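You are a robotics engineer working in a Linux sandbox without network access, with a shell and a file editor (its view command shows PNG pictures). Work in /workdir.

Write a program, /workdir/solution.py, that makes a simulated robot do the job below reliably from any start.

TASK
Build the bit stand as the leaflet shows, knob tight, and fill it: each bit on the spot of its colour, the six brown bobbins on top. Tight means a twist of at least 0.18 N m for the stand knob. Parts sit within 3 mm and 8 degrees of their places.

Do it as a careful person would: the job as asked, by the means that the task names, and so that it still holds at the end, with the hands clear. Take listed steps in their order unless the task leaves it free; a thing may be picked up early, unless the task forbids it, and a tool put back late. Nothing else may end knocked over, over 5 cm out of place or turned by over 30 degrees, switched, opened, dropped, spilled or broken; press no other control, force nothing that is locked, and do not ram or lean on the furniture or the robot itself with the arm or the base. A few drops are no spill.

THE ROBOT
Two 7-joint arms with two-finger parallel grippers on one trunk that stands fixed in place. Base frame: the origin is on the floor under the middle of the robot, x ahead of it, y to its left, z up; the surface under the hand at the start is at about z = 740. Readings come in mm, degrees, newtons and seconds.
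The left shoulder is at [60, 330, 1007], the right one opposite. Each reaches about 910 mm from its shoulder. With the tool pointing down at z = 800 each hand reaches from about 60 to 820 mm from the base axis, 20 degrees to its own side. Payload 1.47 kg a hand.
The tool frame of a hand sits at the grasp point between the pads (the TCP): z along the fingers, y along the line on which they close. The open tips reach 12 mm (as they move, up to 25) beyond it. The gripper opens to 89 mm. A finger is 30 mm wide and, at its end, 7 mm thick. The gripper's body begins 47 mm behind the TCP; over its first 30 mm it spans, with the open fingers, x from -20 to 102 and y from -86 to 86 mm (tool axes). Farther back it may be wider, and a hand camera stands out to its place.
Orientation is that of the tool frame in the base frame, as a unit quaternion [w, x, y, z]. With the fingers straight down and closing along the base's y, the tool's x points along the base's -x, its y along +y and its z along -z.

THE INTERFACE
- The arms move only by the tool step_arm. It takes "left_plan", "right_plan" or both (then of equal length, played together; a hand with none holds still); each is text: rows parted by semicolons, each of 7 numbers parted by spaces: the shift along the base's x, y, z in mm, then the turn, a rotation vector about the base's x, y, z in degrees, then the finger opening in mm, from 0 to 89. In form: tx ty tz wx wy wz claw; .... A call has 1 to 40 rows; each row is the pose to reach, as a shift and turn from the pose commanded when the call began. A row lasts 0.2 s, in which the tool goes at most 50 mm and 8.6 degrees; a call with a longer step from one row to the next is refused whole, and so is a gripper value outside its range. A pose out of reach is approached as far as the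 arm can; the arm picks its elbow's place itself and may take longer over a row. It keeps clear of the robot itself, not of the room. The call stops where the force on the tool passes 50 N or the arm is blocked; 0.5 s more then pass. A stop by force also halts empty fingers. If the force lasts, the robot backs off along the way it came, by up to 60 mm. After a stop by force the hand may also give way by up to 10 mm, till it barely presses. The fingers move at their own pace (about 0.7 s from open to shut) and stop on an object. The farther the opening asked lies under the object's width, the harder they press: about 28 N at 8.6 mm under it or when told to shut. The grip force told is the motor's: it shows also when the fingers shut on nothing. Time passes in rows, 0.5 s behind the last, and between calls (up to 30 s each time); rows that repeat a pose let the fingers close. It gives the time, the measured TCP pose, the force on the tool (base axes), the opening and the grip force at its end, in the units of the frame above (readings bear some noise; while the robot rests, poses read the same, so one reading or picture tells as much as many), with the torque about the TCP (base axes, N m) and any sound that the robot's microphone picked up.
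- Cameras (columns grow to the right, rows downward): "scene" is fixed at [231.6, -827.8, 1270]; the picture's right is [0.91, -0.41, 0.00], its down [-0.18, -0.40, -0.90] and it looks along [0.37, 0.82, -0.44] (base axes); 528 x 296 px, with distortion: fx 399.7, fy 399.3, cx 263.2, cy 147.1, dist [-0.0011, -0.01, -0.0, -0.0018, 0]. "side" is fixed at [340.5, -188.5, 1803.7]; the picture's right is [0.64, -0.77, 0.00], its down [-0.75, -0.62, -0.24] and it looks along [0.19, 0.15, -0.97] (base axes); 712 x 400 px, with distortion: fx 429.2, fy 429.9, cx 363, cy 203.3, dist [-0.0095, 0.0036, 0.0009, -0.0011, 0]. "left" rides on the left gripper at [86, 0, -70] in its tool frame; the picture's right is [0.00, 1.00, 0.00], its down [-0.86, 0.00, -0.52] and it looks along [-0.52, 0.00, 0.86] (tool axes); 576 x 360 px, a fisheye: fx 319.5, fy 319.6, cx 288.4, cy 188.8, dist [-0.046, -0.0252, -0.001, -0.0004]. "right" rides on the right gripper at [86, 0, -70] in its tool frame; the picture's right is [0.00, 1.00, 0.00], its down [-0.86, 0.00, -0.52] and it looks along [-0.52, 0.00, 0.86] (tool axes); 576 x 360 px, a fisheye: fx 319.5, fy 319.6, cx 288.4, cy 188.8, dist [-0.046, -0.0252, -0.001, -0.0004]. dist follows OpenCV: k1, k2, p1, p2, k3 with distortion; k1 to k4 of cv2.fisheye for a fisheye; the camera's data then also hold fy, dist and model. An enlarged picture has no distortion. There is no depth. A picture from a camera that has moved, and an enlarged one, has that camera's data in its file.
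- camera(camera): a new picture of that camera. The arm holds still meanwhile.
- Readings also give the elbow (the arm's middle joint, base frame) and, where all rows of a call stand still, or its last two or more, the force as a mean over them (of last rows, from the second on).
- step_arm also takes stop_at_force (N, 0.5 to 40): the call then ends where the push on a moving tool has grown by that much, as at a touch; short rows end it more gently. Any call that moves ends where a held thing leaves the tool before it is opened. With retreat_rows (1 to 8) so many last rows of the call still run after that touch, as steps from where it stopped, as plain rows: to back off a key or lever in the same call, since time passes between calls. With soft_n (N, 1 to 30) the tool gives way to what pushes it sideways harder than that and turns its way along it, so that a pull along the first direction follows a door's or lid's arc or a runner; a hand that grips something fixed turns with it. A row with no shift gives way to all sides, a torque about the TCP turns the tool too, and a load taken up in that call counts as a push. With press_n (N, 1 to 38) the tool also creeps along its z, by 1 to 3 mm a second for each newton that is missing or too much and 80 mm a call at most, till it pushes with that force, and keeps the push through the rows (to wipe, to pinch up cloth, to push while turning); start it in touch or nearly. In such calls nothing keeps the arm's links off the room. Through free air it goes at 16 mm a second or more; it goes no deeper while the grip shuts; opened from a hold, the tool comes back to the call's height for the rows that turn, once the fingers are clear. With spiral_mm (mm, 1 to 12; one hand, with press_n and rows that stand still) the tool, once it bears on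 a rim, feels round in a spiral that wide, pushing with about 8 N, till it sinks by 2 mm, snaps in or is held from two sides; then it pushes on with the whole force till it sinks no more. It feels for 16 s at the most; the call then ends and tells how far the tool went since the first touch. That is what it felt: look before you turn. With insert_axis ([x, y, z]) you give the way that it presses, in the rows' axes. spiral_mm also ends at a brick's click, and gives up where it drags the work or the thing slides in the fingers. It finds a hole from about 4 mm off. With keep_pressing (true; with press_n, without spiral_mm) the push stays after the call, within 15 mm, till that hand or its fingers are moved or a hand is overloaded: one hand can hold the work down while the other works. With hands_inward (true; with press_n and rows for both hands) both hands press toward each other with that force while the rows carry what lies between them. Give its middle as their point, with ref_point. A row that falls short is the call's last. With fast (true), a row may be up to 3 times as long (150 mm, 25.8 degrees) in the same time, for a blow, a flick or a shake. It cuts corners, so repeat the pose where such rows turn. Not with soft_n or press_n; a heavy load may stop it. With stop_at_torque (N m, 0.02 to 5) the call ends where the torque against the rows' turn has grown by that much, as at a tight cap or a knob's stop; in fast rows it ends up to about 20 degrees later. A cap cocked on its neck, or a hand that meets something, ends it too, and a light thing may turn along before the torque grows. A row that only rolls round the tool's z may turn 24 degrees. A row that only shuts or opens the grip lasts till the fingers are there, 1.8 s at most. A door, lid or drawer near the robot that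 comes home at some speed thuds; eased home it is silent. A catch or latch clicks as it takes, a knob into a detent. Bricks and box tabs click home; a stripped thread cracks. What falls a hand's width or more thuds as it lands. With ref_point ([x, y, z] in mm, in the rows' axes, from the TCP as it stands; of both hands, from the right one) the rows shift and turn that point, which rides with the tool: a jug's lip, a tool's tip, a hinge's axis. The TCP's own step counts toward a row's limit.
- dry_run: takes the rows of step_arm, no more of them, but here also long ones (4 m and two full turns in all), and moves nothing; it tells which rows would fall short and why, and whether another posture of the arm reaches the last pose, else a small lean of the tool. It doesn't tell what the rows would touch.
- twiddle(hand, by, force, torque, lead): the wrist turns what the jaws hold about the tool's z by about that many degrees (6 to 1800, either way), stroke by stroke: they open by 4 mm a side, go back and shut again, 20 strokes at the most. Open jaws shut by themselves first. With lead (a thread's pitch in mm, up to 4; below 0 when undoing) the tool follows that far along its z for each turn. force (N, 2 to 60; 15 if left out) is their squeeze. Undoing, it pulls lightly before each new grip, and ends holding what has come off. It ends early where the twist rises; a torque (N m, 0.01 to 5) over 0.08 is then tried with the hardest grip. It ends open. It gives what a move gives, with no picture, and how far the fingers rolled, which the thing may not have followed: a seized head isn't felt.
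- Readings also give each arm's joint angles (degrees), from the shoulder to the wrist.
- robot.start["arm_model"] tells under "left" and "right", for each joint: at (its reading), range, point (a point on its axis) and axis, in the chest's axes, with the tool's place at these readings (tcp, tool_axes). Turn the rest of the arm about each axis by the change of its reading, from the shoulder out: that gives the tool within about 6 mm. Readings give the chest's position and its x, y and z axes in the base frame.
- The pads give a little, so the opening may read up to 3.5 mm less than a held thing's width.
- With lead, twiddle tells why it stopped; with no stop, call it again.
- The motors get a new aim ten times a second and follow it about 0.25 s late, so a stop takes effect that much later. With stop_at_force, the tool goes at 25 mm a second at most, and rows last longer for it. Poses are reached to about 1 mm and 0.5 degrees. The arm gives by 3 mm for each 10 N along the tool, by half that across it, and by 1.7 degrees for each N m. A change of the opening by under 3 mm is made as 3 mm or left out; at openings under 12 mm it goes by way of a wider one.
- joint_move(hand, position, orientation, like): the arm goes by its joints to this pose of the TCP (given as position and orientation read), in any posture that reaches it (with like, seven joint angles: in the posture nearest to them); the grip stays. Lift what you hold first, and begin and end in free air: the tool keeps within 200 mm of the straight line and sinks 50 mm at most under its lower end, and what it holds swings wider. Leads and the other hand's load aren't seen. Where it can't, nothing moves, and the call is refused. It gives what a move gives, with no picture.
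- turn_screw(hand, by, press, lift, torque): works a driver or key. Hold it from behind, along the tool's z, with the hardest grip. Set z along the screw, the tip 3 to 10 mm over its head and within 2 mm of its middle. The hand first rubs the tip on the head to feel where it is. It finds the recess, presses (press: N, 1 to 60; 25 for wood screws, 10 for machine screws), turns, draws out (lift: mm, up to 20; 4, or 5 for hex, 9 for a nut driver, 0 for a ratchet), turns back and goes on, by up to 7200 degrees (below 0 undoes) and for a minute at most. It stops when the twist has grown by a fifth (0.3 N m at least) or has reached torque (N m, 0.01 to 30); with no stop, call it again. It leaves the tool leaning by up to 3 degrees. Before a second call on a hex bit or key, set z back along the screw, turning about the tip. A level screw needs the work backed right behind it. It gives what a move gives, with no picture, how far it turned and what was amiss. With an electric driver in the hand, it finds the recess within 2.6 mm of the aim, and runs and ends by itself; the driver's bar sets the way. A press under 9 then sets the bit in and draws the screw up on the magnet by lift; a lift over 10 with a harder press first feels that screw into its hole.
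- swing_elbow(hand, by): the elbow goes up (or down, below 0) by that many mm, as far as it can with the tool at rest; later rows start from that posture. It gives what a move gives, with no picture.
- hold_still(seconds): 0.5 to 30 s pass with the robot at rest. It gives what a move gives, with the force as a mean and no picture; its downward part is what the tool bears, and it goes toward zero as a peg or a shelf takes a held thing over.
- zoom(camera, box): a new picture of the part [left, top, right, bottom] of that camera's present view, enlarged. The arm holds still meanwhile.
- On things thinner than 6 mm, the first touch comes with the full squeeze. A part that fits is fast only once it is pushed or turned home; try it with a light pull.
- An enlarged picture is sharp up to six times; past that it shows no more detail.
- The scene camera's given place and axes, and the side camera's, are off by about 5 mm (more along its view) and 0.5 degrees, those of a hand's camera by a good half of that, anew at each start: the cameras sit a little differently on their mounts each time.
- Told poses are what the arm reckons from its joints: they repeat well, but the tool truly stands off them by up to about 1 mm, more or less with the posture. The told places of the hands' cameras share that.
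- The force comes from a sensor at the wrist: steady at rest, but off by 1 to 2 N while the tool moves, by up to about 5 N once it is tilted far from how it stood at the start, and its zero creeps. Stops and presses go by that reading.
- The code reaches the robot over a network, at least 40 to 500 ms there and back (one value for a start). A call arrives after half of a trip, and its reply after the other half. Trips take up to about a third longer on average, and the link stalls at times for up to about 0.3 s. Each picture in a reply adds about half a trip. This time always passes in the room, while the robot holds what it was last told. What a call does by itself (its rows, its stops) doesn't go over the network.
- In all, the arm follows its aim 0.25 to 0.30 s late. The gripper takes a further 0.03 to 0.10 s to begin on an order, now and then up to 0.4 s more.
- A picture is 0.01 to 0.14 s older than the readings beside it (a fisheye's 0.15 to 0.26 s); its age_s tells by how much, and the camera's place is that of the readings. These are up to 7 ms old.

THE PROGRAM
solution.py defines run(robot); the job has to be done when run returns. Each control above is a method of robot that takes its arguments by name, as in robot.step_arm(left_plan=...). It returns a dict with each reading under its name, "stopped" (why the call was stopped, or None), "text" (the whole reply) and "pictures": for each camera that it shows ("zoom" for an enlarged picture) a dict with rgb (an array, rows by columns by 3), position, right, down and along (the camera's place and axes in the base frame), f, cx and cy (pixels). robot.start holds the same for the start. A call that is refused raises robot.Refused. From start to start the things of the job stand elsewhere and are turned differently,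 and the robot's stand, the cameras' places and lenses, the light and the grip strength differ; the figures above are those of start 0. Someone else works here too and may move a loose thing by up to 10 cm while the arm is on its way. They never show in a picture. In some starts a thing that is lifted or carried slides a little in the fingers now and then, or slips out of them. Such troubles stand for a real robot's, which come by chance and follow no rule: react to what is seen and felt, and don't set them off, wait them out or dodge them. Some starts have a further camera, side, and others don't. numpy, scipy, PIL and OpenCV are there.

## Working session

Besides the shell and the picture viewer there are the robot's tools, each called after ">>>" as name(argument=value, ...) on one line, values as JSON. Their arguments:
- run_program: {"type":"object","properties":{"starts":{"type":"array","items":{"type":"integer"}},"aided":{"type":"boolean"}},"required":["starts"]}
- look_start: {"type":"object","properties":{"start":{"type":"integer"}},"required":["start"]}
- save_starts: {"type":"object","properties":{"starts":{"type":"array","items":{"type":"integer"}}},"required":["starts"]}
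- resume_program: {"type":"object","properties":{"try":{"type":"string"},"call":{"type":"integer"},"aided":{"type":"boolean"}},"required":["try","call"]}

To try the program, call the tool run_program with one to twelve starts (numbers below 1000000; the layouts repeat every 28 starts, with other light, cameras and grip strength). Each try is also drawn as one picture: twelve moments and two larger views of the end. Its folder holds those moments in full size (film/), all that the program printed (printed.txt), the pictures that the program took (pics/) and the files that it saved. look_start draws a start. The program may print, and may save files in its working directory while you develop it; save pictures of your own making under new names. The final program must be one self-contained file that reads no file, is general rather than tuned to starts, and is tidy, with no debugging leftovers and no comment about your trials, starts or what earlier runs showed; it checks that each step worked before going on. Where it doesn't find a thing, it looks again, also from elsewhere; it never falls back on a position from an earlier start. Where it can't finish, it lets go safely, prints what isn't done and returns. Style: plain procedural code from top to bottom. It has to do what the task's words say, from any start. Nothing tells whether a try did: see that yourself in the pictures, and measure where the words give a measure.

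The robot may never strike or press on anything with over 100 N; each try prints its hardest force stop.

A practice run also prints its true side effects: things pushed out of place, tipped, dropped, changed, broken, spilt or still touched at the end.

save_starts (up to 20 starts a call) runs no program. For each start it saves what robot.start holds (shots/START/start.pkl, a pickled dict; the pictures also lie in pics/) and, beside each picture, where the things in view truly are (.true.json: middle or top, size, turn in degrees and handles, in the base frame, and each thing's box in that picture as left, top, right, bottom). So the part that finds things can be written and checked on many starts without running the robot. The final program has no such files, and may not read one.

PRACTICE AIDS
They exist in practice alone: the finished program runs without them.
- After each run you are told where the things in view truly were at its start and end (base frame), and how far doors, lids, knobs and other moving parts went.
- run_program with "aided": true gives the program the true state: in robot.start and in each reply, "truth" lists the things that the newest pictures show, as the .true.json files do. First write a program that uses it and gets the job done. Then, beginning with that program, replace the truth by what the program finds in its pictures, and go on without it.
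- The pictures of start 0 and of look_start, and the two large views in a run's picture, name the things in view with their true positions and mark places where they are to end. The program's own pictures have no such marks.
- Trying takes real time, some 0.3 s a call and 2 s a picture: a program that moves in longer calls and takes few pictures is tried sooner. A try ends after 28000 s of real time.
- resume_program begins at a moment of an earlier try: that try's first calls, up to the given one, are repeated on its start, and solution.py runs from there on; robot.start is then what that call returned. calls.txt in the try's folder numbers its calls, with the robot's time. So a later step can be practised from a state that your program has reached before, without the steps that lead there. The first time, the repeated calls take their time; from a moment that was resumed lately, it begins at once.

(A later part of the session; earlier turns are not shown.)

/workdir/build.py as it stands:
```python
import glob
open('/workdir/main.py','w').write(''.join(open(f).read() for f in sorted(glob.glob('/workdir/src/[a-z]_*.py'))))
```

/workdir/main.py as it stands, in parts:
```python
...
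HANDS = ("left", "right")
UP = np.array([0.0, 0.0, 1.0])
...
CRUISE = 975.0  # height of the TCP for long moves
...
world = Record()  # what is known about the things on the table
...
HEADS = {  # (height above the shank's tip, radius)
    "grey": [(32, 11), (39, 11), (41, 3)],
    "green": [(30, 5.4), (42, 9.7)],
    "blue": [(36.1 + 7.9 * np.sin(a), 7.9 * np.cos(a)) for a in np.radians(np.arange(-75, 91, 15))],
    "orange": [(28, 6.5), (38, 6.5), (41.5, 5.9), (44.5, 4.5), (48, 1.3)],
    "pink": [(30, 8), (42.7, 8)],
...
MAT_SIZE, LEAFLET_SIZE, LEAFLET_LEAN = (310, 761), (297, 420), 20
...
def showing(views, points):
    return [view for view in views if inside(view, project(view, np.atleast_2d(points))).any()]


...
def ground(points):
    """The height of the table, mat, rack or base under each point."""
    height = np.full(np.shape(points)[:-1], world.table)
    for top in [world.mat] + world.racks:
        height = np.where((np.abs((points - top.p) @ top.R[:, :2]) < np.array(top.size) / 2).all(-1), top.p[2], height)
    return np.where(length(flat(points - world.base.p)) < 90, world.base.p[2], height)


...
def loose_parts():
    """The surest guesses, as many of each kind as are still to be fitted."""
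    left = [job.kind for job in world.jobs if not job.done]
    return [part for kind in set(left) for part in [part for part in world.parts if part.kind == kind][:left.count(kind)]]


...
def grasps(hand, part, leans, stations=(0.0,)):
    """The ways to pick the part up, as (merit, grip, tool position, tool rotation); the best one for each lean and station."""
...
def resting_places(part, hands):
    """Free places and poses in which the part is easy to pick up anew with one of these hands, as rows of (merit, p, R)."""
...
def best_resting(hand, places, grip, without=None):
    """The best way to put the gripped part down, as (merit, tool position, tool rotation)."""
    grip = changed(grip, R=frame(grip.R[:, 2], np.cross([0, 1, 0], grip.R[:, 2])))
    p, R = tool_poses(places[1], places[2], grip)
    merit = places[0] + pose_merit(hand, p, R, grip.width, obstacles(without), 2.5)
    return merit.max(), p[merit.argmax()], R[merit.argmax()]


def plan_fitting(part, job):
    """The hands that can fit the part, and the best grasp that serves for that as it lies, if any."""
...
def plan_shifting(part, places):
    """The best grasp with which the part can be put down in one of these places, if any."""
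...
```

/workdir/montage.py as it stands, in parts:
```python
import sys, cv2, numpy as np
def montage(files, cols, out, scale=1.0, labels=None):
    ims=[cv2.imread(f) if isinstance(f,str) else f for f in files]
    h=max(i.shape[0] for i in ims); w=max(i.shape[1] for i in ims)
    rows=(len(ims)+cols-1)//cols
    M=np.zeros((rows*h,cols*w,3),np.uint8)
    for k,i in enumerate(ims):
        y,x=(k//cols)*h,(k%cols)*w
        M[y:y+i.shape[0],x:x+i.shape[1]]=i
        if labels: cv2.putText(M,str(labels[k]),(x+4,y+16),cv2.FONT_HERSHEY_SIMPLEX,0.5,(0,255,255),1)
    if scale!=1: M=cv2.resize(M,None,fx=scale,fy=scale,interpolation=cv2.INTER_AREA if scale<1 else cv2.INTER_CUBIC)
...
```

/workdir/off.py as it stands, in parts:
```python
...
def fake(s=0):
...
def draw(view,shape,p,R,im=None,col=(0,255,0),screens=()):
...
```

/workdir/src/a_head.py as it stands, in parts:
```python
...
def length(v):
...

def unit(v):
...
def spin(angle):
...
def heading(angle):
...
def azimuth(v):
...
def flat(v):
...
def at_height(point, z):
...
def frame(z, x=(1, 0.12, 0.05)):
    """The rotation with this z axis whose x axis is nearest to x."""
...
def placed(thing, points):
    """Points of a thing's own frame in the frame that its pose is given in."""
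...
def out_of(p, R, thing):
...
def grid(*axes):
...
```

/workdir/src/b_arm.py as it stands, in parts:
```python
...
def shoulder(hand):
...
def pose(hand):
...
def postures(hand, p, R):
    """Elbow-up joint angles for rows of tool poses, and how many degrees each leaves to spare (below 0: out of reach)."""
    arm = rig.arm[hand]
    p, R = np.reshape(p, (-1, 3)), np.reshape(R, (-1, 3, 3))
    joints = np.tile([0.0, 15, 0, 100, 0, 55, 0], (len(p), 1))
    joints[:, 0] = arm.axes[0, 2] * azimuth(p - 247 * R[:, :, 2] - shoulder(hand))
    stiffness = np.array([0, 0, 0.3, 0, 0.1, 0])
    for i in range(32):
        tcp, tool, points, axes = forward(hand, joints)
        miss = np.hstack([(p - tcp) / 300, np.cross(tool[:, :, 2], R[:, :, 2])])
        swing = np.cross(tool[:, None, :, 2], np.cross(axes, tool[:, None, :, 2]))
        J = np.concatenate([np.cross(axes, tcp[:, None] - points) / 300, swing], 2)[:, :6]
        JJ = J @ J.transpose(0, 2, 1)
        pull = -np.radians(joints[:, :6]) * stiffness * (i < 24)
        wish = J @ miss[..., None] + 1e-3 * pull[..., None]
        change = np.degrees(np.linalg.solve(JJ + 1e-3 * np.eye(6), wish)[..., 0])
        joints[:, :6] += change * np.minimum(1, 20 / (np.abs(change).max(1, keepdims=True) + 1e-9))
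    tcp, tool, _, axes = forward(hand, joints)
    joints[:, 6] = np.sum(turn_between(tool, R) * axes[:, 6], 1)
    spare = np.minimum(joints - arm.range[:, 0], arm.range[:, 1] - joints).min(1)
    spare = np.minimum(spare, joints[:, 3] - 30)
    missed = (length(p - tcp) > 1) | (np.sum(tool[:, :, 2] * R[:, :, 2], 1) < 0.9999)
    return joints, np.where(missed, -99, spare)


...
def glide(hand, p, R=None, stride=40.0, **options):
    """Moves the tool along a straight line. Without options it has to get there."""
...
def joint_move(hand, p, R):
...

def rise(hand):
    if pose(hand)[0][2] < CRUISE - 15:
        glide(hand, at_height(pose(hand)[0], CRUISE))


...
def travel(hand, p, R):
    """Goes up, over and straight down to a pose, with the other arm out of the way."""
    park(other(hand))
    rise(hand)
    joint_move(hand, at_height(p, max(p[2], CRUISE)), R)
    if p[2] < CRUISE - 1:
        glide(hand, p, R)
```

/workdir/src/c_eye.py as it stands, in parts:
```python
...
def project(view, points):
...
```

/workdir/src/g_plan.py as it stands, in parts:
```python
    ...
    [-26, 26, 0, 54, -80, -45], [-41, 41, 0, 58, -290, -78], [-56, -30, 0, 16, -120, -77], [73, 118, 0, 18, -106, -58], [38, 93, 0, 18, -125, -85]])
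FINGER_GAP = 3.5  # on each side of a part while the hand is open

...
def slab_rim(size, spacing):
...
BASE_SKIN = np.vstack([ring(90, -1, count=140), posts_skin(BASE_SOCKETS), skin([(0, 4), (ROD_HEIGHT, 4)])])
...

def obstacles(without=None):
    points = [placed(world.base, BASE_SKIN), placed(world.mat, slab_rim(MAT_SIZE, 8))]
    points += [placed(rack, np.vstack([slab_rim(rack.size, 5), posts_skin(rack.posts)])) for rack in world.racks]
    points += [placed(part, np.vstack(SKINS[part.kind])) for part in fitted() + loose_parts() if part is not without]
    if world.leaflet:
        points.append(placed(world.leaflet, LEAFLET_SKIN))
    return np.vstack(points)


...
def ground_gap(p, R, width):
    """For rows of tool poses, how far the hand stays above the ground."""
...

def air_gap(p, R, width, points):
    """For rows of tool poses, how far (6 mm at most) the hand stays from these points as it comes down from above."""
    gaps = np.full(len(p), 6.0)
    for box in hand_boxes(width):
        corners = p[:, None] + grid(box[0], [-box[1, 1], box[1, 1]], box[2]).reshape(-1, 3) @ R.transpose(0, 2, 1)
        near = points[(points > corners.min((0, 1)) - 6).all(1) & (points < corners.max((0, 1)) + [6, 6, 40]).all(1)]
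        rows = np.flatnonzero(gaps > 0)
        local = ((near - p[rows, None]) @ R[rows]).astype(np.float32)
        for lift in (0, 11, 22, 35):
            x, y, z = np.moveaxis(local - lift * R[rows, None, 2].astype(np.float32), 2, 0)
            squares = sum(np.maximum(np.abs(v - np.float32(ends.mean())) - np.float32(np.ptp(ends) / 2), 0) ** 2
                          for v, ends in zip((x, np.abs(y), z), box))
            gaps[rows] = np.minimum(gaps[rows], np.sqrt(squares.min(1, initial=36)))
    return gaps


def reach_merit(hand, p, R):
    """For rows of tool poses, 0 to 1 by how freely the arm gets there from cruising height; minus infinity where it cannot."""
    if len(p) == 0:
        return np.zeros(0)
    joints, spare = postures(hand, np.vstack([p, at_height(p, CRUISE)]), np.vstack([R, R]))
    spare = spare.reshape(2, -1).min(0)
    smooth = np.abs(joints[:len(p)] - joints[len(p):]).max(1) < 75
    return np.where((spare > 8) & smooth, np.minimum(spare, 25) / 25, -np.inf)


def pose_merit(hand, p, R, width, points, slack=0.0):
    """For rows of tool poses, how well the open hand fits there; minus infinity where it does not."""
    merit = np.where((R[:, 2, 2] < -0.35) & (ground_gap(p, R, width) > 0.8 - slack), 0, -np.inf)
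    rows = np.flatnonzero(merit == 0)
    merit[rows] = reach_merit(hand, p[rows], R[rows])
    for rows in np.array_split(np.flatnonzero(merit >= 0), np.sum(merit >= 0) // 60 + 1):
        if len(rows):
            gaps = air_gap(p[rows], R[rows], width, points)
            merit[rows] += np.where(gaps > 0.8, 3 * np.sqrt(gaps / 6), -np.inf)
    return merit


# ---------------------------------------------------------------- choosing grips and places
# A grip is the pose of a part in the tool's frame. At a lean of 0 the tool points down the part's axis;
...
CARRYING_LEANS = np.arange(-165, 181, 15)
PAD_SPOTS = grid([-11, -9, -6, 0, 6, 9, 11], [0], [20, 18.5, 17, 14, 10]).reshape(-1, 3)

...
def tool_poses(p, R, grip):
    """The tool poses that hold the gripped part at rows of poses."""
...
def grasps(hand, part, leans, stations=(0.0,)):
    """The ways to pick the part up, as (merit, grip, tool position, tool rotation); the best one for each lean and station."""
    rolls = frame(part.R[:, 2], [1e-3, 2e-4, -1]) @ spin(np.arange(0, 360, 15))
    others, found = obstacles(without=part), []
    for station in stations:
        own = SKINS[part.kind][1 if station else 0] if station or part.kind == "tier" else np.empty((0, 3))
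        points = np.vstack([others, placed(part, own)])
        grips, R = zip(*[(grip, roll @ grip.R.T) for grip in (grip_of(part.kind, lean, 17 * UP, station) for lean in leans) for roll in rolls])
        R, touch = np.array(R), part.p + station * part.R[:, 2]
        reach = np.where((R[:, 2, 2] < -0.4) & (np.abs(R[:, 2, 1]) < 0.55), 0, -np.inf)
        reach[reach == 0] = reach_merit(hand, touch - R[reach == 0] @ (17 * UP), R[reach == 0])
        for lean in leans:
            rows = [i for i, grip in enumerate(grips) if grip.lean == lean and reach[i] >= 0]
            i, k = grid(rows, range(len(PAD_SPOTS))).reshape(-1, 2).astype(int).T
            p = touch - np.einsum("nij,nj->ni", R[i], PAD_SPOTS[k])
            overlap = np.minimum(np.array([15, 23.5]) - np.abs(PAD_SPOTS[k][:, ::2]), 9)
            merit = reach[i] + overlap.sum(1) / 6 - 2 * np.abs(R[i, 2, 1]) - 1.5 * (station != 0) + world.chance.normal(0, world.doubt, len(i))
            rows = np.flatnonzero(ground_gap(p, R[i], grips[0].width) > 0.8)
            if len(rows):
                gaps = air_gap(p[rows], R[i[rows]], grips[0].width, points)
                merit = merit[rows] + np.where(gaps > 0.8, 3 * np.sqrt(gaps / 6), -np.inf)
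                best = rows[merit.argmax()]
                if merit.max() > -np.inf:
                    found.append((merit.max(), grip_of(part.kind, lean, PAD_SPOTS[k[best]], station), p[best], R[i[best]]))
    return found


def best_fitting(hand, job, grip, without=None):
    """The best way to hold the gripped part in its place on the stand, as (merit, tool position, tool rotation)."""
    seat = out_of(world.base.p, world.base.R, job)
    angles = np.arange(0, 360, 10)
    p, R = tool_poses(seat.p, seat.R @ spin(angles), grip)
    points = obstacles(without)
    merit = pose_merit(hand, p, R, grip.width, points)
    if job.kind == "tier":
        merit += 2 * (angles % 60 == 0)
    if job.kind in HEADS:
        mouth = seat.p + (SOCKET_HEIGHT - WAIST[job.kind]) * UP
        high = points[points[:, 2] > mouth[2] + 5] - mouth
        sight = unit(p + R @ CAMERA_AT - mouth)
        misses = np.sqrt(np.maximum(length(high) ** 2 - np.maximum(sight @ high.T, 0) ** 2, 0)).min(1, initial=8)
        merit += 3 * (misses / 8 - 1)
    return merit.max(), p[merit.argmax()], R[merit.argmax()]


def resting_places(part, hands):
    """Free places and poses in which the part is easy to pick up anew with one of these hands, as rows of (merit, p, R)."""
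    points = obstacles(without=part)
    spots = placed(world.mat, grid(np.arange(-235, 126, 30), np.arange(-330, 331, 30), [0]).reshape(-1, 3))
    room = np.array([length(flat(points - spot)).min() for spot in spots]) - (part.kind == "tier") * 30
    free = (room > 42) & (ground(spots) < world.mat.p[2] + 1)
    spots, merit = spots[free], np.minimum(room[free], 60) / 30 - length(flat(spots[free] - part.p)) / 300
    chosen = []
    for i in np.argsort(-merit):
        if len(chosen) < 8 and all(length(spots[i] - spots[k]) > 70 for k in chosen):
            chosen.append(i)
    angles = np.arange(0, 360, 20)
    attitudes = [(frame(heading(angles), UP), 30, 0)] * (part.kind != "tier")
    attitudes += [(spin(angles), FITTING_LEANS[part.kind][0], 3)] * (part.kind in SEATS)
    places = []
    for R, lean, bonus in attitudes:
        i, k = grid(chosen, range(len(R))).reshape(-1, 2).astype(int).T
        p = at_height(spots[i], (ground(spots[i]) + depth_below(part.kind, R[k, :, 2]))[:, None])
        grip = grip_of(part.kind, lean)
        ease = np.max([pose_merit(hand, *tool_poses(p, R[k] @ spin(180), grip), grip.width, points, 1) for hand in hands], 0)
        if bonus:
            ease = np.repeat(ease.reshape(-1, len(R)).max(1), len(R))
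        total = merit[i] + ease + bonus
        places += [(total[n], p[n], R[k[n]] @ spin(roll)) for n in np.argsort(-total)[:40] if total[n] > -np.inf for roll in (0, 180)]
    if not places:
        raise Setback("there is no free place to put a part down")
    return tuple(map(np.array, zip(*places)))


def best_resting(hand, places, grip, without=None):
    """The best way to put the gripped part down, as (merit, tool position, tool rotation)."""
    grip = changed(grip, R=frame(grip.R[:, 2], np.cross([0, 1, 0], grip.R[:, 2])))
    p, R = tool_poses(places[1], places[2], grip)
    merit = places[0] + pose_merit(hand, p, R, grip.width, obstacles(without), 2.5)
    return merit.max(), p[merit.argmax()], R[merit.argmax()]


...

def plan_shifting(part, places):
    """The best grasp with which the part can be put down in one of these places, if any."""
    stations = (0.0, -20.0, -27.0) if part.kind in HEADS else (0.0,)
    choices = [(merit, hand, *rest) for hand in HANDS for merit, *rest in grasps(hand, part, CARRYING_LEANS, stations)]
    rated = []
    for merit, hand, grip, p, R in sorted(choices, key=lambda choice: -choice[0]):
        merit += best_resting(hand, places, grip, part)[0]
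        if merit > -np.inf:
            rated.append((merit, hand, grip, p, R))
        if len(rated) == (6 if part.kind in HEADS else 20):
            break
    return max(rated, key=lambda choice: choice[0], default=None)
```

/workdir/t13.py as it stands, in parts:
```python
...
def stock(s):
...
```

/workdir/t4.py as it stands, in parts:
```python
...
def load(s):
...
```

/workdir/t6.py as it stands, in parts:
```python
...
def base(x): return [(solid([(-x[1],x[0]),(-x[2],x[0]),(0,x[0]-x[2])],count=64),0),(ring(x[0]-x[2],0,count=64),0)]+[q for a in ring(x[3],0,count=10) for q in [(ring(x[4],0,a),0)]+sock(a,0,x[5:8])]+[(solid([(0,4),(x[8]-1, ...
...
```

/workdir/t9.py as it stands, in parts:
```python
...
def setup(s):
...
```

```bash
cd /workdir; cat > t14.py <<'E'
from off import *
import sys
S=pickle.load(open('tmp/stock.pkl','rb'))
for s in [int(a) for a in sys.argv[1:]] or S:
    fake(s); vars(world).update(S[s]); o=f'{s} base{world.base.p[:2].round()}: '
    for job in world.jobs:
        if job.kind=='brown' and not any(j.done for j in world.jobs if j.kind=='brown'):
            pass
        part=[p for p in loose_parts() if p.kind==job.kind][0]; t=time.time()
        try:
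            hands,c=plan_fitting(part,job); o+=f"\n  {job.kind} az{azimuth(part.R[:,2]):.0f} z{part.R[2,2]:.1f} {''.join(h[0] for h in hands)} "
            if c: o+=f'DIRECT {c[0]:.1f} {c[1][0]} a{c[2].lean} {c[2].p}'
            else:
                t1=time.time(); pl=resting_places(part,hands); t2=time.time(); c=plan_shifting(part,pl)
                if c:
                    m,p,R=best_resting(c[1],pl,c[2],part); g=out_of(p,R,c[2])
                    o+=f'shift {c[0]:.1f} {c[1][0]} a{c[2].lean} st{c[2].station} {c[2].p} from {part.p[:2].round()} to {g.p.round()} az{azimuth(g.R[:,2]):.0f} z{g.R[2,2]:.1f} [{t1-t:.1f} {t2-t1:.1f}]'
                else: o+='NONE'
        except Setback as e: o+=f'\n  {job.kind} SETBACK {e}'
        o+=' %.1fs'%(time.time()-t)
        job.done=True; world.parts=[p for p in world.parts if p is not part]
    print(o)
E
time python t14.py 0
```

```text
0 base[615. -40.]: 
  grey az99 z0.1 r shift 14.5 l a30 st0.0 [-9.  0. 14.] from [681. 174.] to [710.  79. 759.] az160 z0.0 [0.2 0.1] 1.0s
  green az-166 z0.2 lr shift 13.2 r a60 st0.0 [-11.   0.  17.] from [717. -39.] to [ 621. -341.  758.] az-120 z-0.0 [0.3 0.2] 0.9s
  blue az-166 z0.0 lr DIRECT 9.4 r a35 [-9.  0. 20.] 0.2s
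  orange az139 z0.0 lr DIRECT 7.3 r a25 [-11.   0.  20.] 0.2s
  pink az77 z-0.1 lr shift 14.5 l a-90 st-27.0 [33.  0. 17.] from [556.  90.] to [380.  78. 747.] az-120 z0.0 [0.2 0.2] 1.1s
  purple az-11 z0.0 lr shift 14.5 l a-135 st0.0 [-6.  0. 20.] from [737. 139.] to [379. 138. 750.] az-120 z0.0 [0.2 0.2] 1.0s
  red az63 z0.2 lr DIRECT 10.3 l a35 [-6.   0.  18.5] 0.2s
  yellow az122 z-0.0 l DIRECT 8.8 l a30 [-9.  0. 17.] 0.2s
  black az117 z-0.3 rl shift 14.6 l a90 st0.0 [-6.  0. 20.] from [752. 114.] to [709. 199. 754.] az100 z0.0 [0.2 0.2] 1.0s
  white az-7 z-0.3 l shift 15.6 l a-120 st0.0 [-6.  0. 20.] from [736. 281.] to [709. 259. 755.] az-100 z-0.0 [0.2 0.1] 0.7s
  spacer SETBACK no hand can reach the place of the spacer 0.0s
  tier az72 z1.0 lr DIRECT 13.0 l a20 [ 0.  0. 14.] 0.2s
  knob az-176 z1.0 lr shift 19.5 r a-60 st0.0 [-6.  0. 14.] from [ 766. -340.] to [ 621. -341.  771.] az0 z1.0 [0.1 0.2] 0.8s
  brown az58 z-0.1 lr shift 13.4 l a45 st-27.0 [-30.09   0.    -2.09] from [629. 116.] to [709. 109. 755.] az120 z-0.0 [0.2 0.2] 1.2s
  brown az-58 z0.0 l DIRECT 7.4 r a30 [-11.   0.  20.] 0.2s
  brown az124 z0.0 lr shift 15.0 r a75 st0.0 [-9.  0. 20.] from [ 746. -242.] to [ 621. -341.  755.] az120 z0.0 [0.2 0.2] 0.9s
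  brown az103 z-0.0 lr shift 13.5 r a90 st0.0 [ 9.  0. 20.] from [ 641. -171.] to [ 560. -191.  755.] az140 z0.0 [0.2 0.2] 1.0s
  brown az-30 z0.2 lr shift 14.7 r a-90 st0.0 [-6.  0. 20.] from [ 711. -406.] to [ 621. -341.  755.] az120 z0.0 [0.2 0.1] 0.8s
  brown az-70 z0.0 r shift 13.9 r a-105 st0.0 [-11.   0.  20.] from [ 692. -293.] to [ 681. -341.  755.] az120 z-0.0 [0.2 0.1] 0.8s
real	0m12.851s
user	0m12.939s
sys	0m0.098s
```

```bash
cd /workdir; python - <<'E'
s=open('src/g_plan.py').read()
s=s.replace('''    rolls = frame(part.R[:, 2], [1e-3, 2e-4, -1]) @ spin(np.arange(0, 360, 15))
''','''    ends = (1, -1) if part.kind == "spacer" else (1,)
    rolls = np.vstack([frame(end * part.R[:, 2], [1e-3, 2e-4, -1]) @ spin(np.arange(0, 360, 15)) for end in ends])
''')
s=s.replace("- 1.5 * (station != 0)","- 3 * (station != 0)")
s=s.replace("    merit = pose_merit(hand, p, R, grip.width, points)\n","    merit = pose_merit(hand, p, R, grip.width, points, 10 * (job.kind == \"spacer\"))\n")
s=s.replace("np.arange(-330, 331, 30)","np.arange(-270, 271, 30)")
s=s.replace('''def obstacles(without=None):
    points = [placed(world.base, BASE_SKIN), placed(world.mat, slab_rim(MAT_SIZE, 8))]
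''','''def obstacles(without=None):
    """Points on everything near the table. Beyond the mat's ends there may be clutter, except right around the part left out."""
    clutter = placed(world.mat, grid(np.arange(-260, 200, 18), np.r_[-560:-400:18, 416:580:18], [20]).reshape(-1, 3))
    points = [clutter if without is None else clutter[length(flat(clutter - without.p)) > 60]]
    points += [placed(world.base, BASE_SKIN), placed(world.mat, slab_rim(MAT_SIZE, 8))]
''')
open('src/g_plan.py','w').write(s)
s=open('t14.py').read()
s=s.replace("    print(o)","    print(o if len(sys.argv)==2 else '\\n'.join(l for l in o.split('\\n') if any(k in l for k in ('base','NONE','SETB','st-2','spacer','knob','tier'))))")
open('t14.py','w').write(s)
E
python build.py; time python t14.py
```

```text
0 base[615. -40.]: 
  pink az77 z-0.1 rl shift 13.0 l a75 st-27.0 [-32.08   0.    10.01] from [556.  90.] to [380.  78. 747.] az120 z0.0 [0.2 0.2] 1.1s
  spacer az-125 z1.0 rl DIRECT 10.9 r a25 [-6.  0. 14.] 0.3s
  tier az72 z1.0 rl DIRECT 13.0 l a20 [ 0.  0. 14.] 0.2s
  knob az-176 z1.0 lr shift 19.3 r a-60 st0.0 [-6.  0. 14.] from [ 766. -340.] to [ 561. -311.  771.] az-180 z1.0 [0.1 0.3] 0.9s
  brown az58 z-0.1 lr shift 11.9 l a45 st-27.0 [-30.09   0.    -2.09] from [629. 116.] to [709. 109. 755.] az120 z-0.0 [0.2 0.2] 1.3s
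1 base[576. -33.]: 
  blue az-54 z0.0 rl shift 11.3 l a-105 st-27.0 [32.08  0.   26.99] from [590. 271.] to [363. 230. 748.] az-120 z-0.0 [0.2 0.2] 1.0s
  pink az-76 z0.0 rl shift 11.7 l a-150 st-27.0 [ 2.5   0.   41.88] from [731.   8.] to [695.  55. 757.] az-80 z-0.0 [0.2 0.2] 0.8s
  purple az148 z-0.0 l shift 9.6 l a45 st-27.0 [-30.09   0.    -2.09] from [ 722. -128.] to [695.  55. 760.] az100 z-0.0 [0.2 0.1] 1.0s
  red az-105 z-0.0 r shift 12.5 l a-90 st-27.0 [33.  0. 17.] from [688. 242.] to [363. 230. 751.] az-160 z0.0 [0.2 0.1] 1.0s
  white az-87 z0.0 r shift 12.1 l a90 st-27.0 [-33.   0.  20.] from [655. 273.] to [693. 235. 756.] az-140 z0.0 [0.2 0.1] 1.0s
  spacer az45 z1.0 lr DIRECT 10.9 l a25 [ 6.  0. 14.] 0.2s
  tier az69 z1.0 rl DIRECT 13.0 l a10 [-6.  0. 14.] 0.2s
  knob az-155 z1.0 rl DIRECT 11.0 r a0 [-6.  0. 14.] 0.1s
  brown az87 z-0.0 r shift 12.9 r a90 st-27.0 [-33.   0.  20.] from [ 582. -239.] to [ 550. -277.  756.] az-60 z0.0 [0.2 0.1] 1.2s
3 base[621. -40.]: 
  green az-10 z-0.4 rl shift 11.6 l a-150 st-27.0 [ 7.5   0.   41.88] from [787. 154.] to [386.  49. 748.] az-140 z-0.0 [0.2 0.2] 0.8s
  blue az26 z0.1 rl NONE 0.7s
  pink az-140 z0.0 rl shift 12.1 l a45 st-27.0 [-30.09   0.    -5.09] from [658. 159.] to [716. 170. 756.] az180 z-0.0 [0.2 0.2] 1.1s
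  black az122 z-0.1 rl shift 10.9 l a90 st-27.0 [-36.   0.  20.] from [598. 113.] to [386. 109. 745.] az120 z0.0 [0.2 0.2] 1.0s
  spacer az-128 z1.0 rl DIRECT 10.9 r a25 [-6.  0. 14.] 0.2s
  tier az-162 z1.0 rl DIRECT 13.0 l a10 [-6.  0. 14.] 0.3s
  knob az171 z1.0 lr shift 19.1 r a-60 st0.0 [-6.  0. 14.] from [ 754. -374.] to [ 536. -311.  771.] az-180 z1.0 [0.1 0.2] 0.8s
  brown az79 z0.0 lr NONE 0.6s
  brown az-33 z0.0 rl shift 11.2 r a-135 st-27.0 [ 8.09  0.   39.09] from [ 774. -215.] to [ 566. -311.  754.] az60 z0.0 [0.2 0.2] 0.9s
5 base[621.   9.]: 
  blue az-38 z-0.3 rl NONE 0.8s
  spacer az-4 z-0.0 rl DIRECT 10.3 l a25 [-6.  0. 14.] 0.2s
  tier az2 z1.0 rl DIRECT 13.0 l a20 [ 0.  0. 14.] 0.2s
  knob az-139 z1.0 rl shift 19.4 r a-60 st0.0 [-6.  0. 14.] from [ 753. -298.] to [ 565. -261.  770.] az100 z1.0 [0.1 0.3] 0.8s
  brown az-21 z-1.0 l NONE 1.5s
  brown az109 z-0.0 rl shift 12.7 r a90 st-27.0 [-36.   0.  17.] from [ 642. -223.] to [ 565. -231.  754.] az120 z0.0 [0.2 0.2] 1.3s
7 base[621. -39.]: 
  pink az173 z0.2 rl NONE 0.7s
  black az-178 z-0.3 lr shift 11.4 r a-90 st-27.0 [33.  0. 20.] from [ 632. -150.] to [ 566. -187.  756.] az140 z0.0 [0.2 0.2] 1.0s
  spacer az-27 z1.0 rl DIRECT 10.9 r a25 [ 6.  0. 14.] 0.2s
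  tier az-177 z1.0 rl DIRECT 13.0 l a10 [-6.  0. 14.] 0.3s
  knob az153 z1.0 lr shift 19.3 r a-45 st0.0 [-6.  0. 14.] from [ 764. -293.] to [ 566. -307.  773.] az0 z1.0 [0.1 0.3] 0.9s
  brown az-171 z0.1 rl NONE 0.7s
  brown az-173 z-1.0 lr NONE 1.0s
9 base[574.  10.]: 
  spacer az-114 z-1.0 rl DIRECT 10.8 l a25 [ 6.  0. 14.] 0.3s
  tier az37 z1.0 rl DIRECT 13.0 r a0 [-6.  0. 14.] 0.3s
  knob az148 z-1.0 rl NONE 0.6s
  brown az130 z-0.0 r NONE 0.6s
12 base[620. -40.]: 
  green az-93 z0.2 rl NONE 0.7s
  spacer az66 z1.0 rl DIRECT 10.9 r a25 [ 6.  0. 14.] 0.2s
  tier az104 z1.0 rl DIRECT 13.0 l a20 [-6.  0. 14.] 0.2s
  knob az172 z1.0 rl shift 19.3 r a-60 st0.0 [-6.  0. 14.] from [ 766. -328.] to [ 565. -310.  771.] az-180 z1.0 [0.1 0.3] 0.8s
  brown az169 z-0.3 l shift 12.2 r a-90 st-20.0 [26.  0. 17.] from [ 747. -164.] to [ 565. -190.  755.] az140 z0.0 [0.2 0.1] 0.8s
  brown az-75 z0.1 rl NONE 0.7s
  brown az86 z-1.0 lr NONE 1.1s
13 base[671.  11.]: 
  grey az179 z0.0 r shift 12.0 l a60 st-27.0 [-32.38   0.     3.5 ] from [762. 201.] to [435. 192. 752.] az-120 z-0.0 [0.2 0.1] 0.7s
  orange az-121 z-0.3 rl shift 11.1 r a75 st-27.0 [-32.08   0.    13.01] from [726. 131.] to [435. 132. 748.] az140 z0.0 [0.2 0.2] 0.9s
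  white az-150 z0.1 l NONE 0.6s
  spacer az174 z1.0 rl DIRECT 10.3 r a25 [ 6.  0. 14.] 0.2s
  tier az146 z1.0 rl DIRECT 13.0 r a10 [-6.  0. 14.] 0.2s
  knob SETBACK no hand can reach the place of the knob 0.0s
  brown SETBACK no hand can reach the place of the brown bobbin 0.2s
  brown az32 z-1.0 l NONE 1.0s
  brown az-24 z-0.3 lr shift 11.6 r a-75 st-20.0 [30.32  0.   11.82] from [ 685. -194.] to [ 617. -198.  757.] az120 z0.0 [0.2 0.2] 1.1s
  brown az-26 z-0.4 r shift 9.6 r a-90 st-20.0 [29.  0. 20.] from [ 713. -186.] to [ 617. -198.  757.] az120 z0.0 [0.2 0.1] 1.0s
real	1m47.296s
user	1m47.241s
sys	0m0.138s
```

```bash
cd /workdir; cat > t15.py <<'E'
from t9 import *
fake(0); print(rig.arm['left'].range.T)
for z in (770,900,975):
  print(z,[(d,*(lambda j,s:(int(j[0,3]),int(s[0])))(*postures('left',shoulder('left')*[1,1,0]+heading(-28)*d+UP*z,frame(-UP,heading(-28))))) for d in range(660,750,10)])
S=pickle.load(open('tmp/stock.pkl','rb')); ims=[]
for s,k,n in ((3,'blue',0),(3,'brown',None),(5,'blue',0),(7,'pink',0),(7,'brown',None),(9,'brown',None),(12,'green',0),(12,'brown',None),(13,'white',0)):
    vs,T=setup(s); vars(world).update(S[s])
    for part in [p for p in loose_parts() if p.kind==k]:
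        if part.R[2,2]<-.9 or any(grasps(h,part,CARRYING_LEANS,(0,-20,-27)) for h in HANDS) and n is None: continue
        v=showing(vs,part.p)[0]; uv=project(v,part.p); im=draw(v,SHAPES[k],part.p,part.R)
        for u in project(v,obstacles(part)): cv2.circle(im,tuple(map(int,np.clip(u,-9,999))),0,(0,0,255),-1)
        ims.append(cv2.resize(cv2.getRectSubPix(im,(180,180),tuple(map(float,uv))),None,fx=2,fy=2)); print(s,k,part.p,part.R[:,2],ground(part.p),[len(grasps(h,part,CARRYING_LEANS,(0,-20,-27))) for h in HANDS])
montage(ims,5,'tmp/m.png')
E
python t15.py
```

```text
[[-175. -116. -175.   -3. -175.  -95. -175.]
 [ 175.  118.  175.  181.  175.  178.  175.]]
770 [(660, 74, 44), (670, 70, 40), (680, 65, 35), (690, 60, 30), (700, 54, 24), (710, 47, 17), (720, 36, 6), (730, 28, -99), (740, 26, -99)]
900 [(660, 67, 37), (670, 62, 32), (680, 57, 27), (690, 50, 20), (700, 42, 12), (710, 22, -7), (720, 7, -99), (730, 20, -99), (740, 20, -99)]
975 [(660, 55, 25), (670, 49, 19), (680, 40, 10), (690, 22, -7), (700, 16, -99), (710, 20, -99), (720, 20, -99), (730, 20, -99), (740, 20, -99)]
3 blue [618.74 291.66 756.67] [0.9  0.43 0.1 ] 747.6903041442657 [0, 0]
3 brown [765.31 -93.54 754.44] [0.19 0.98 0.04] 747.6903041442657 [0, 0]
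5 blue [674.15 339.49 755.2 ] [ 0.74 -0.58 -0.35] 747.3327971944012 [21, 0]
7 pink [627.81  59.12 758.86] [-0.98  0.12  0.16] 749.9474268177294 [0, 0]
9 brown [ 628.26 -138.64  755.34] [-0.64  0.77 -0.05] 748.5638813541001 [0, 0]
12 green [712.44 101.94 757.81] [-0.04 -0.98  0.21] 748.3331121821911 [0, 0]
12 brown [ 733.92 -174.33  755.71] [ 0.25 -0.96  0.15] 748.3331121821911 [0, 0]
13 white [653.52 302.54 761.67] [-0.86 -0.5   0.13] 754.1697623905986 [0, 0]
```

View /workdir/tmp/m.png

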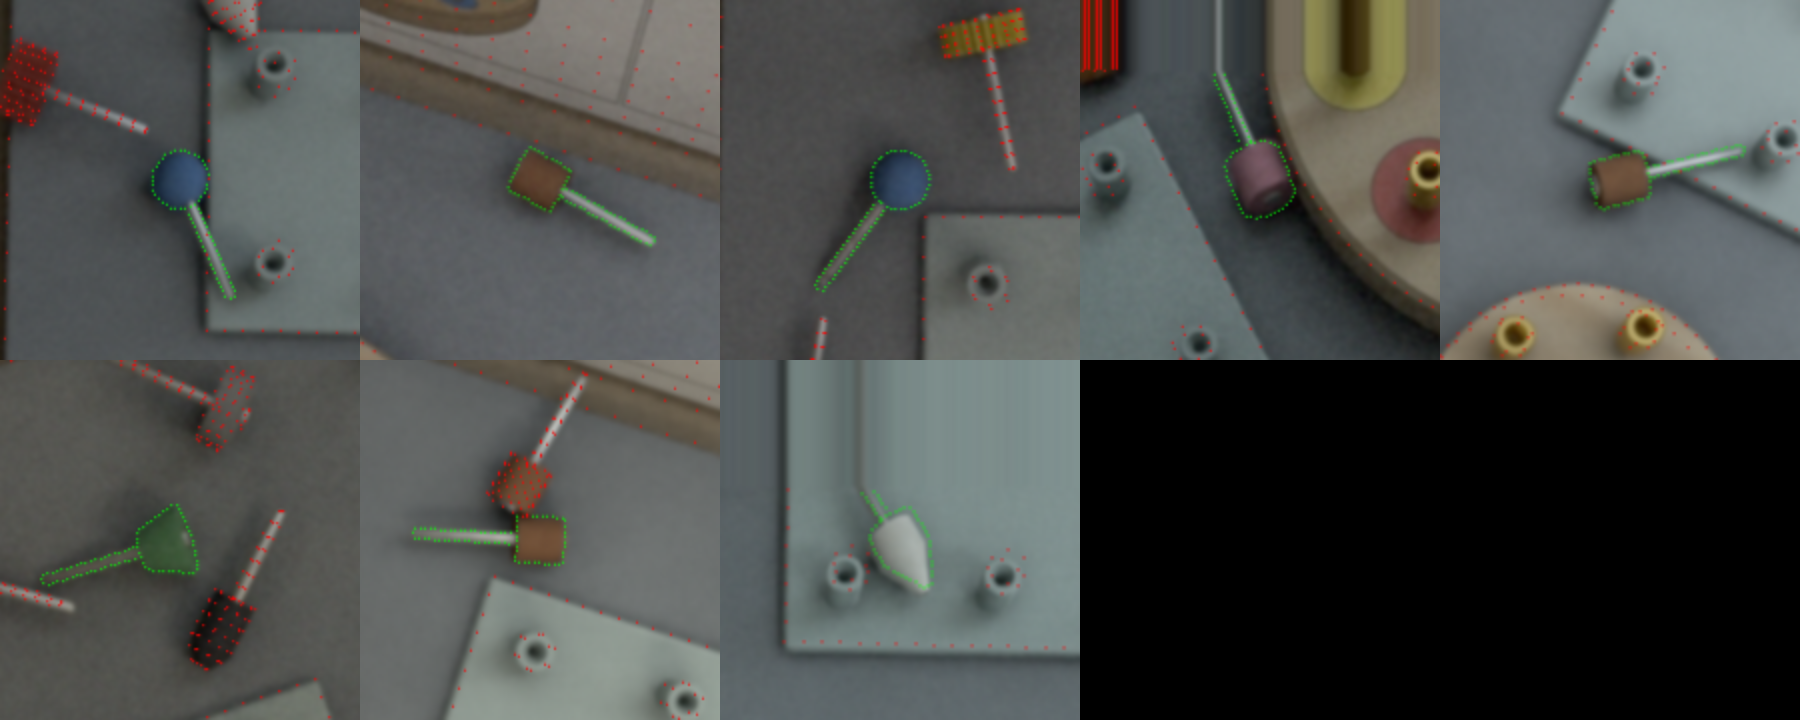

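```bash
cd /workdir; python - <<'E'
s=open('src/g_plan.py').read()
s=s.replace("FINGER_GAP = 3.5","FINGER_GAP = 2.5")
s=s.replace("PAD_SPOTS = grid([-11, -9, -6, 0, 6, 9, 11], [0], [20, 18.5, 17, 14, 10]).reshape(-1, 3)","PAD_SPOTS = grid([-13, -11, -9, -6, 0, 6, 9, 11, 13], [0], [22, 21, 20, 18.5, 17, 14]).reshape(-1, 3)\nROLLS = np.r_[0:360:15, -7.5, 7.5, -22.5, 22.5, 172.5, 187.5, 157.5, 202.5]")
s=s.replace("@ spin(np.arange(0, 360, 15)) for end in ends","@ spin(ROLLS) for end in ends")
s=s.replace('''            overlap = np.minimum(np.array([15, 23.5]) - np.abs(PAD_SPOTS[k][:, ::2]), 9)
            merit = reach[i] + overlap.sum(1) / 6 -''','''            overlap = np.minimum(np.array([15, 23.5]) - np.abs(PAD_SPOTS[k][:, ::2]), 9)
            merit = reach[i] - np.sum(6 / overlap, 1) -''')
i=s.index('def pose_merit'); j=s.index('# ---------------------------------------------------------------- choosing')
s=s[:i]+'''def pose_merit(hand, p, R, width, points, fall):
    """For rows of tool poses, how well the open hand fits there, if need be this much higher; minus infinity where it does not."""
    lift = np.maximum(1 - ground_gap(p, R, width), 0)
    p = p + np.outer(lift, UP)
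    merit = np.where((R[:, 2, 2] < -0.35) & (lift <= fall), 0, -np.inf)
    rows = np.flatnonzero(merit == 0)
    merit[rows] = reach_merit(hand, p[rows], R[rows])
    for rows in np.array_split(np.flatnonzero(merit >= 0), np.sum(merit >= 0) // 60 + 1):
        if len(rows):
            merit[rows] += air_merit(p[rows], R[rows], width, points)
    return merit - lift / 3, p


'''+s[j:]
s=s.replace('''def air_gap(p, R, width, points):
    """For rows of tool poses, how far (6 mm at most) the hand stays from these points as it comes down from above."""''','''def air_merit(p, R, width, points):
    """For rows of tool poses, 0 to 3 by how far the hand stays from these points as it comes down; minus infinity if it grazes one."""''')
s=s.replace('''np.sqrt(squares.min(1, initial=36)))
    return gaps
''','''np.sqrt(squares.min(1, initial=36)))
    return np.where(gaps > 0.6, 3 * np.sqrt(gaps / 6), -np.inf)
''')
s=s.replace('''                gaps = air_gap(p[rows], R[i[rows]], grips[0].width, points)
                merit = merit[rows] + np.where(gaps > 0.8, 3 * np.sqrt(gaps / 6), -np.inf)
''','''                merit = merit[rows] + air_merit(p[rows], R[i[rows]], grips[0].width, points)
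''')
s=s.replace("grips[0].width) > 0.8)","grips[0].width) > 0.6)")
s=s.replace('''    merit = pose_merit(hand, p, R, grip.width, points, 10 * (job.kind == "spacer"))
''','''    merit, p = pose_merit(hand, p, R, grip.width, points, 10)
''')
s=s.replace("grip.width, points, 1) for hand","grip.width, points, 2)[0] for hand")
s=s.replace('''    p, R = tool_poses(places[1], places[2], grip)
    merit = places[0] + pose_merit(hand, p, R, grip.width, obstacles(without), 2.5)
''','''    p, R = tool_poses(places[1], places[2], grip)
    merit, p = pose_merit(hand, p, R, grip.width, obstacles(without), 15)
    merit += places[0]
''')
i=s.index('def plan_shifting')
s=s[:i]+'''def plan_shifting(part, places):
    """The best grasp with which the part can be put down in one of these places, if any; by a bit's shank if its head is hemmed in."""
    rated = []
    for stations in ([0], [-12, -19, -27])[:1 + (part.kind in HEADS)]:
        choices = [(merit, hand, *rest) for hand in HANDS for merit, *rest in grasps(hand, part, CARRYING_LEANS, stations)]
        choices.sort(key=lambda choice: -choice[0])
        for merit, hand, grip, p, R in choices[:20]:
            ease = best_resting(hand, places, grip, part)[0]
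            if ease > -np.inf:
                rated.append((merit + ease, hand, grip, p, R))
            if len(rated) >= 8 and part.kind in HEADS:
                break
        if rated and choices[0][0] > -1:
            break
    return max(rated, key=lambda choice: choice[0], default=None)
'''
s=s.replace("- 3 * (station != 0)","- 1.5 * (station != 0)")
s=s.replace('''    joints, spare = postures(hand, np.vstack([p, at_height(p, CRUISE)]), np.vstack([R, R]))
''','''    joints, spare = postures(hand, np.vstack([p, above(hand, p, R)]), np.vstack([R, R]))
''')
open('src/g_plan.py','w').write(s)
s=open('src/b_arm.py').read()
s=s.replace('''def rise(hand):
    if pose(hand)[0][2] < CRUISE - 15:
        glide(hand, at_height(pose(hand)[0], CRUISE))
''','''def above(hand, p, R):
    """The point at cruising height over a pose; nearer to the shoulder where the arm would be stretched there."""
    top = p + np.maximum(CRUISE - p[..., 2:], 0) * UP
    wrist = top - 247 * R[..., 2] - shoulder(hand)
    return top - np.clip(length(wrist) - 700, 0, 40)[..., None] * unit(flat(wrist))


def rise(hand):
    if pose(hand)[0][2] < CRUISE - 15:
        glide(hand, above(hand, *pose(hand)))
''')
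s=s.replace('''    joint_move(hand, at_height(p, max(p[2], CRUISE)), R)
    if p[2] < CRUISE - 1:
        glide(hand, p, R)
''','''    joint_move(hand, above(hand, p, R) if p[2] < CRUISE else p, R)
    if p[2] < CRUISE:
        glide(hand, p, R)
''')
s=s.replace("spare = np.minimum(spare, joints[:, 3] - 30)","spare = np.minimum(spare, joints[:, 3] - 27)")
open('src/b_arm.py','w').write(s)
s=open('t14.py').read()
s=s.replace("'st-2','spacer','knob','tier'","'st-','knob'")
open('t14.py','w').write(s)
E
python build.py; time python t14.py
```

```text
0 base[615. -40.]: 
  knob az-176 z1.0 lr DIRECT 6.7 r a0 [-6.  0. 14.] 0.1s
1 base[576. -33.]: 
  blue az-54 z0.0 lr shift 7.7 l a-105 st-27 [26.08  0.   25.49] from [590. 271.] to [363. 230. 751.] az-120 z-0.0 [0.2 0.2] 1.9s
  red az-105 z-0.0 lr shift 10.3 l a-90 st-27 [33.  0. 17.] from [688. 242.] to [694. 145. 760.] az80 z0.0 [0.3 0.2] 2.0s
  knob az-155 z1.0 lr DIRECT 6.7 r a0 [-6.  0. 14.] 0.1s
  brown az87 z-0.0 lr shift 9.9 r a-90 st-27 [33.   0.  18.5] from [ 582. -239.] to [ 550. -277.  757.] az120 z0.0 [0.3 0.2] 2.1s
3 base[621. -40.]: 
  green az-10 z-0.4 lr shift 8.3 l a-150 st-27 [ 7.5   0.   41.88] from [787. 154.] to [386.  49. 750.] az-140 z-0.0 [0.2 0.2] 1.2s
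  knob az171 z1.0 rl DIRECT 6.7 r a0 [-6.  0. 14.] 0.1s
  brown az-33 z0.0 lr shift 9.0 r a90 st-27 [-33.   0.  20.] from [ 774. -215.] to [ 566. -311.  754.] az60 z0.0 [0.2 0.2] 1.6s
5 base[621.   9.]: 
  knob az-139 z1.0 lr DIRECT 6.7 r a0 [-6.  0. 14.] 0.1s
  brown az109 z-0.0 lr shift 9.3 r a-90 st-27 [36.  0. 17.] from [ 642. -223.] to [ 565. -231.  756.] az120 z0.0 [0.2 0.2] 2.0s
7 base[621. -39.]: 
  pink az173 z0.2 lr NONE 1.1s
  black az-178 z-0.3 lr shift 7.6 r a90 st-27 [-33.   0.  14.] from [ 632. -150.] to [ 566. -187.  762.] az140 z0.0 [0.2 0.2] 2.2s
  knob az153 z1.0 lr DIRECT 6.6 r a0 [-6.  0. 14.] 0.1s
  brown az-173 z-1.0 lr shift 5.7 r a120 st-27 [-29.38   0.    27.5 ] from [ 785. -330.] to [ 566. -307.  770.] az140 z0.0 [0.2 0.2] 1.8s
9 base[574.  10.]: 
  knob az148 z-1.0 lr shift 9.5 r a120 st0 [-9.  0. 17.] from [ 710. -422.] to [ 535. -200.  768.] az120 z0.0 [0.0 0.4] 0.9s
12 base[620. -40.]: 
  knob az172 z1.0 lr DIRECT 6.6 r a0 [-6.  0. 14.] 0.1s
  brown az169 z-0.3 rl shift 7.9 r a-75 st-27 [32.08  0.   11.51] from [ 747. -164.] to [ 565. -190.  757.] az140 z0.0 [0.2 0.3] 1.8s
  brown az-75 z0.1 lr shift 6.0 r a-75 st-19 [31.35  0.   16.08] from [ 734. -174.] to [ 565. -190.  755.] az140 z0.0 [0.2 0.3] 1.7s
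13 base[671.  11.]: 
  grey az179 z0.0 rl shift 9.5 l a60 st-27 [-32.38   0.     3.5 ] from [762. 201.] to [435. 192. 752.] az-120 z-0.0 [0.2 0.2] 1.2s
  orange az-121 z-0.3 lr shift 7.9 l a90 st-19 [-25.   0.  17.] from [726. 131.] to [435. 132. 750.] az140 z0.0 [0.2 0.2] 1.7s
  white az-150 z0.1 l shift 5.9 l a45 st-19 [-26.44   0.     6.56] from [654. 303.] to [765. 283. 757.] az120 z-0.0 [0.2 0.1] 1.3s
  knob az166 z1.0 rl DIRECT 6.3 r a0 [-6.  0. 14.] 0.1s
  brown az-24 z-0.3 lr shift 7.5 r a-105 st-27 [32.08  0.   20.99] from [ 685. -194.] to [ 617. -198.  766.] az120 z-0.0 [0.2 0.2] 2.3s
real	1m43.524s
user	1m43.119s
sys	0m0.312s
```

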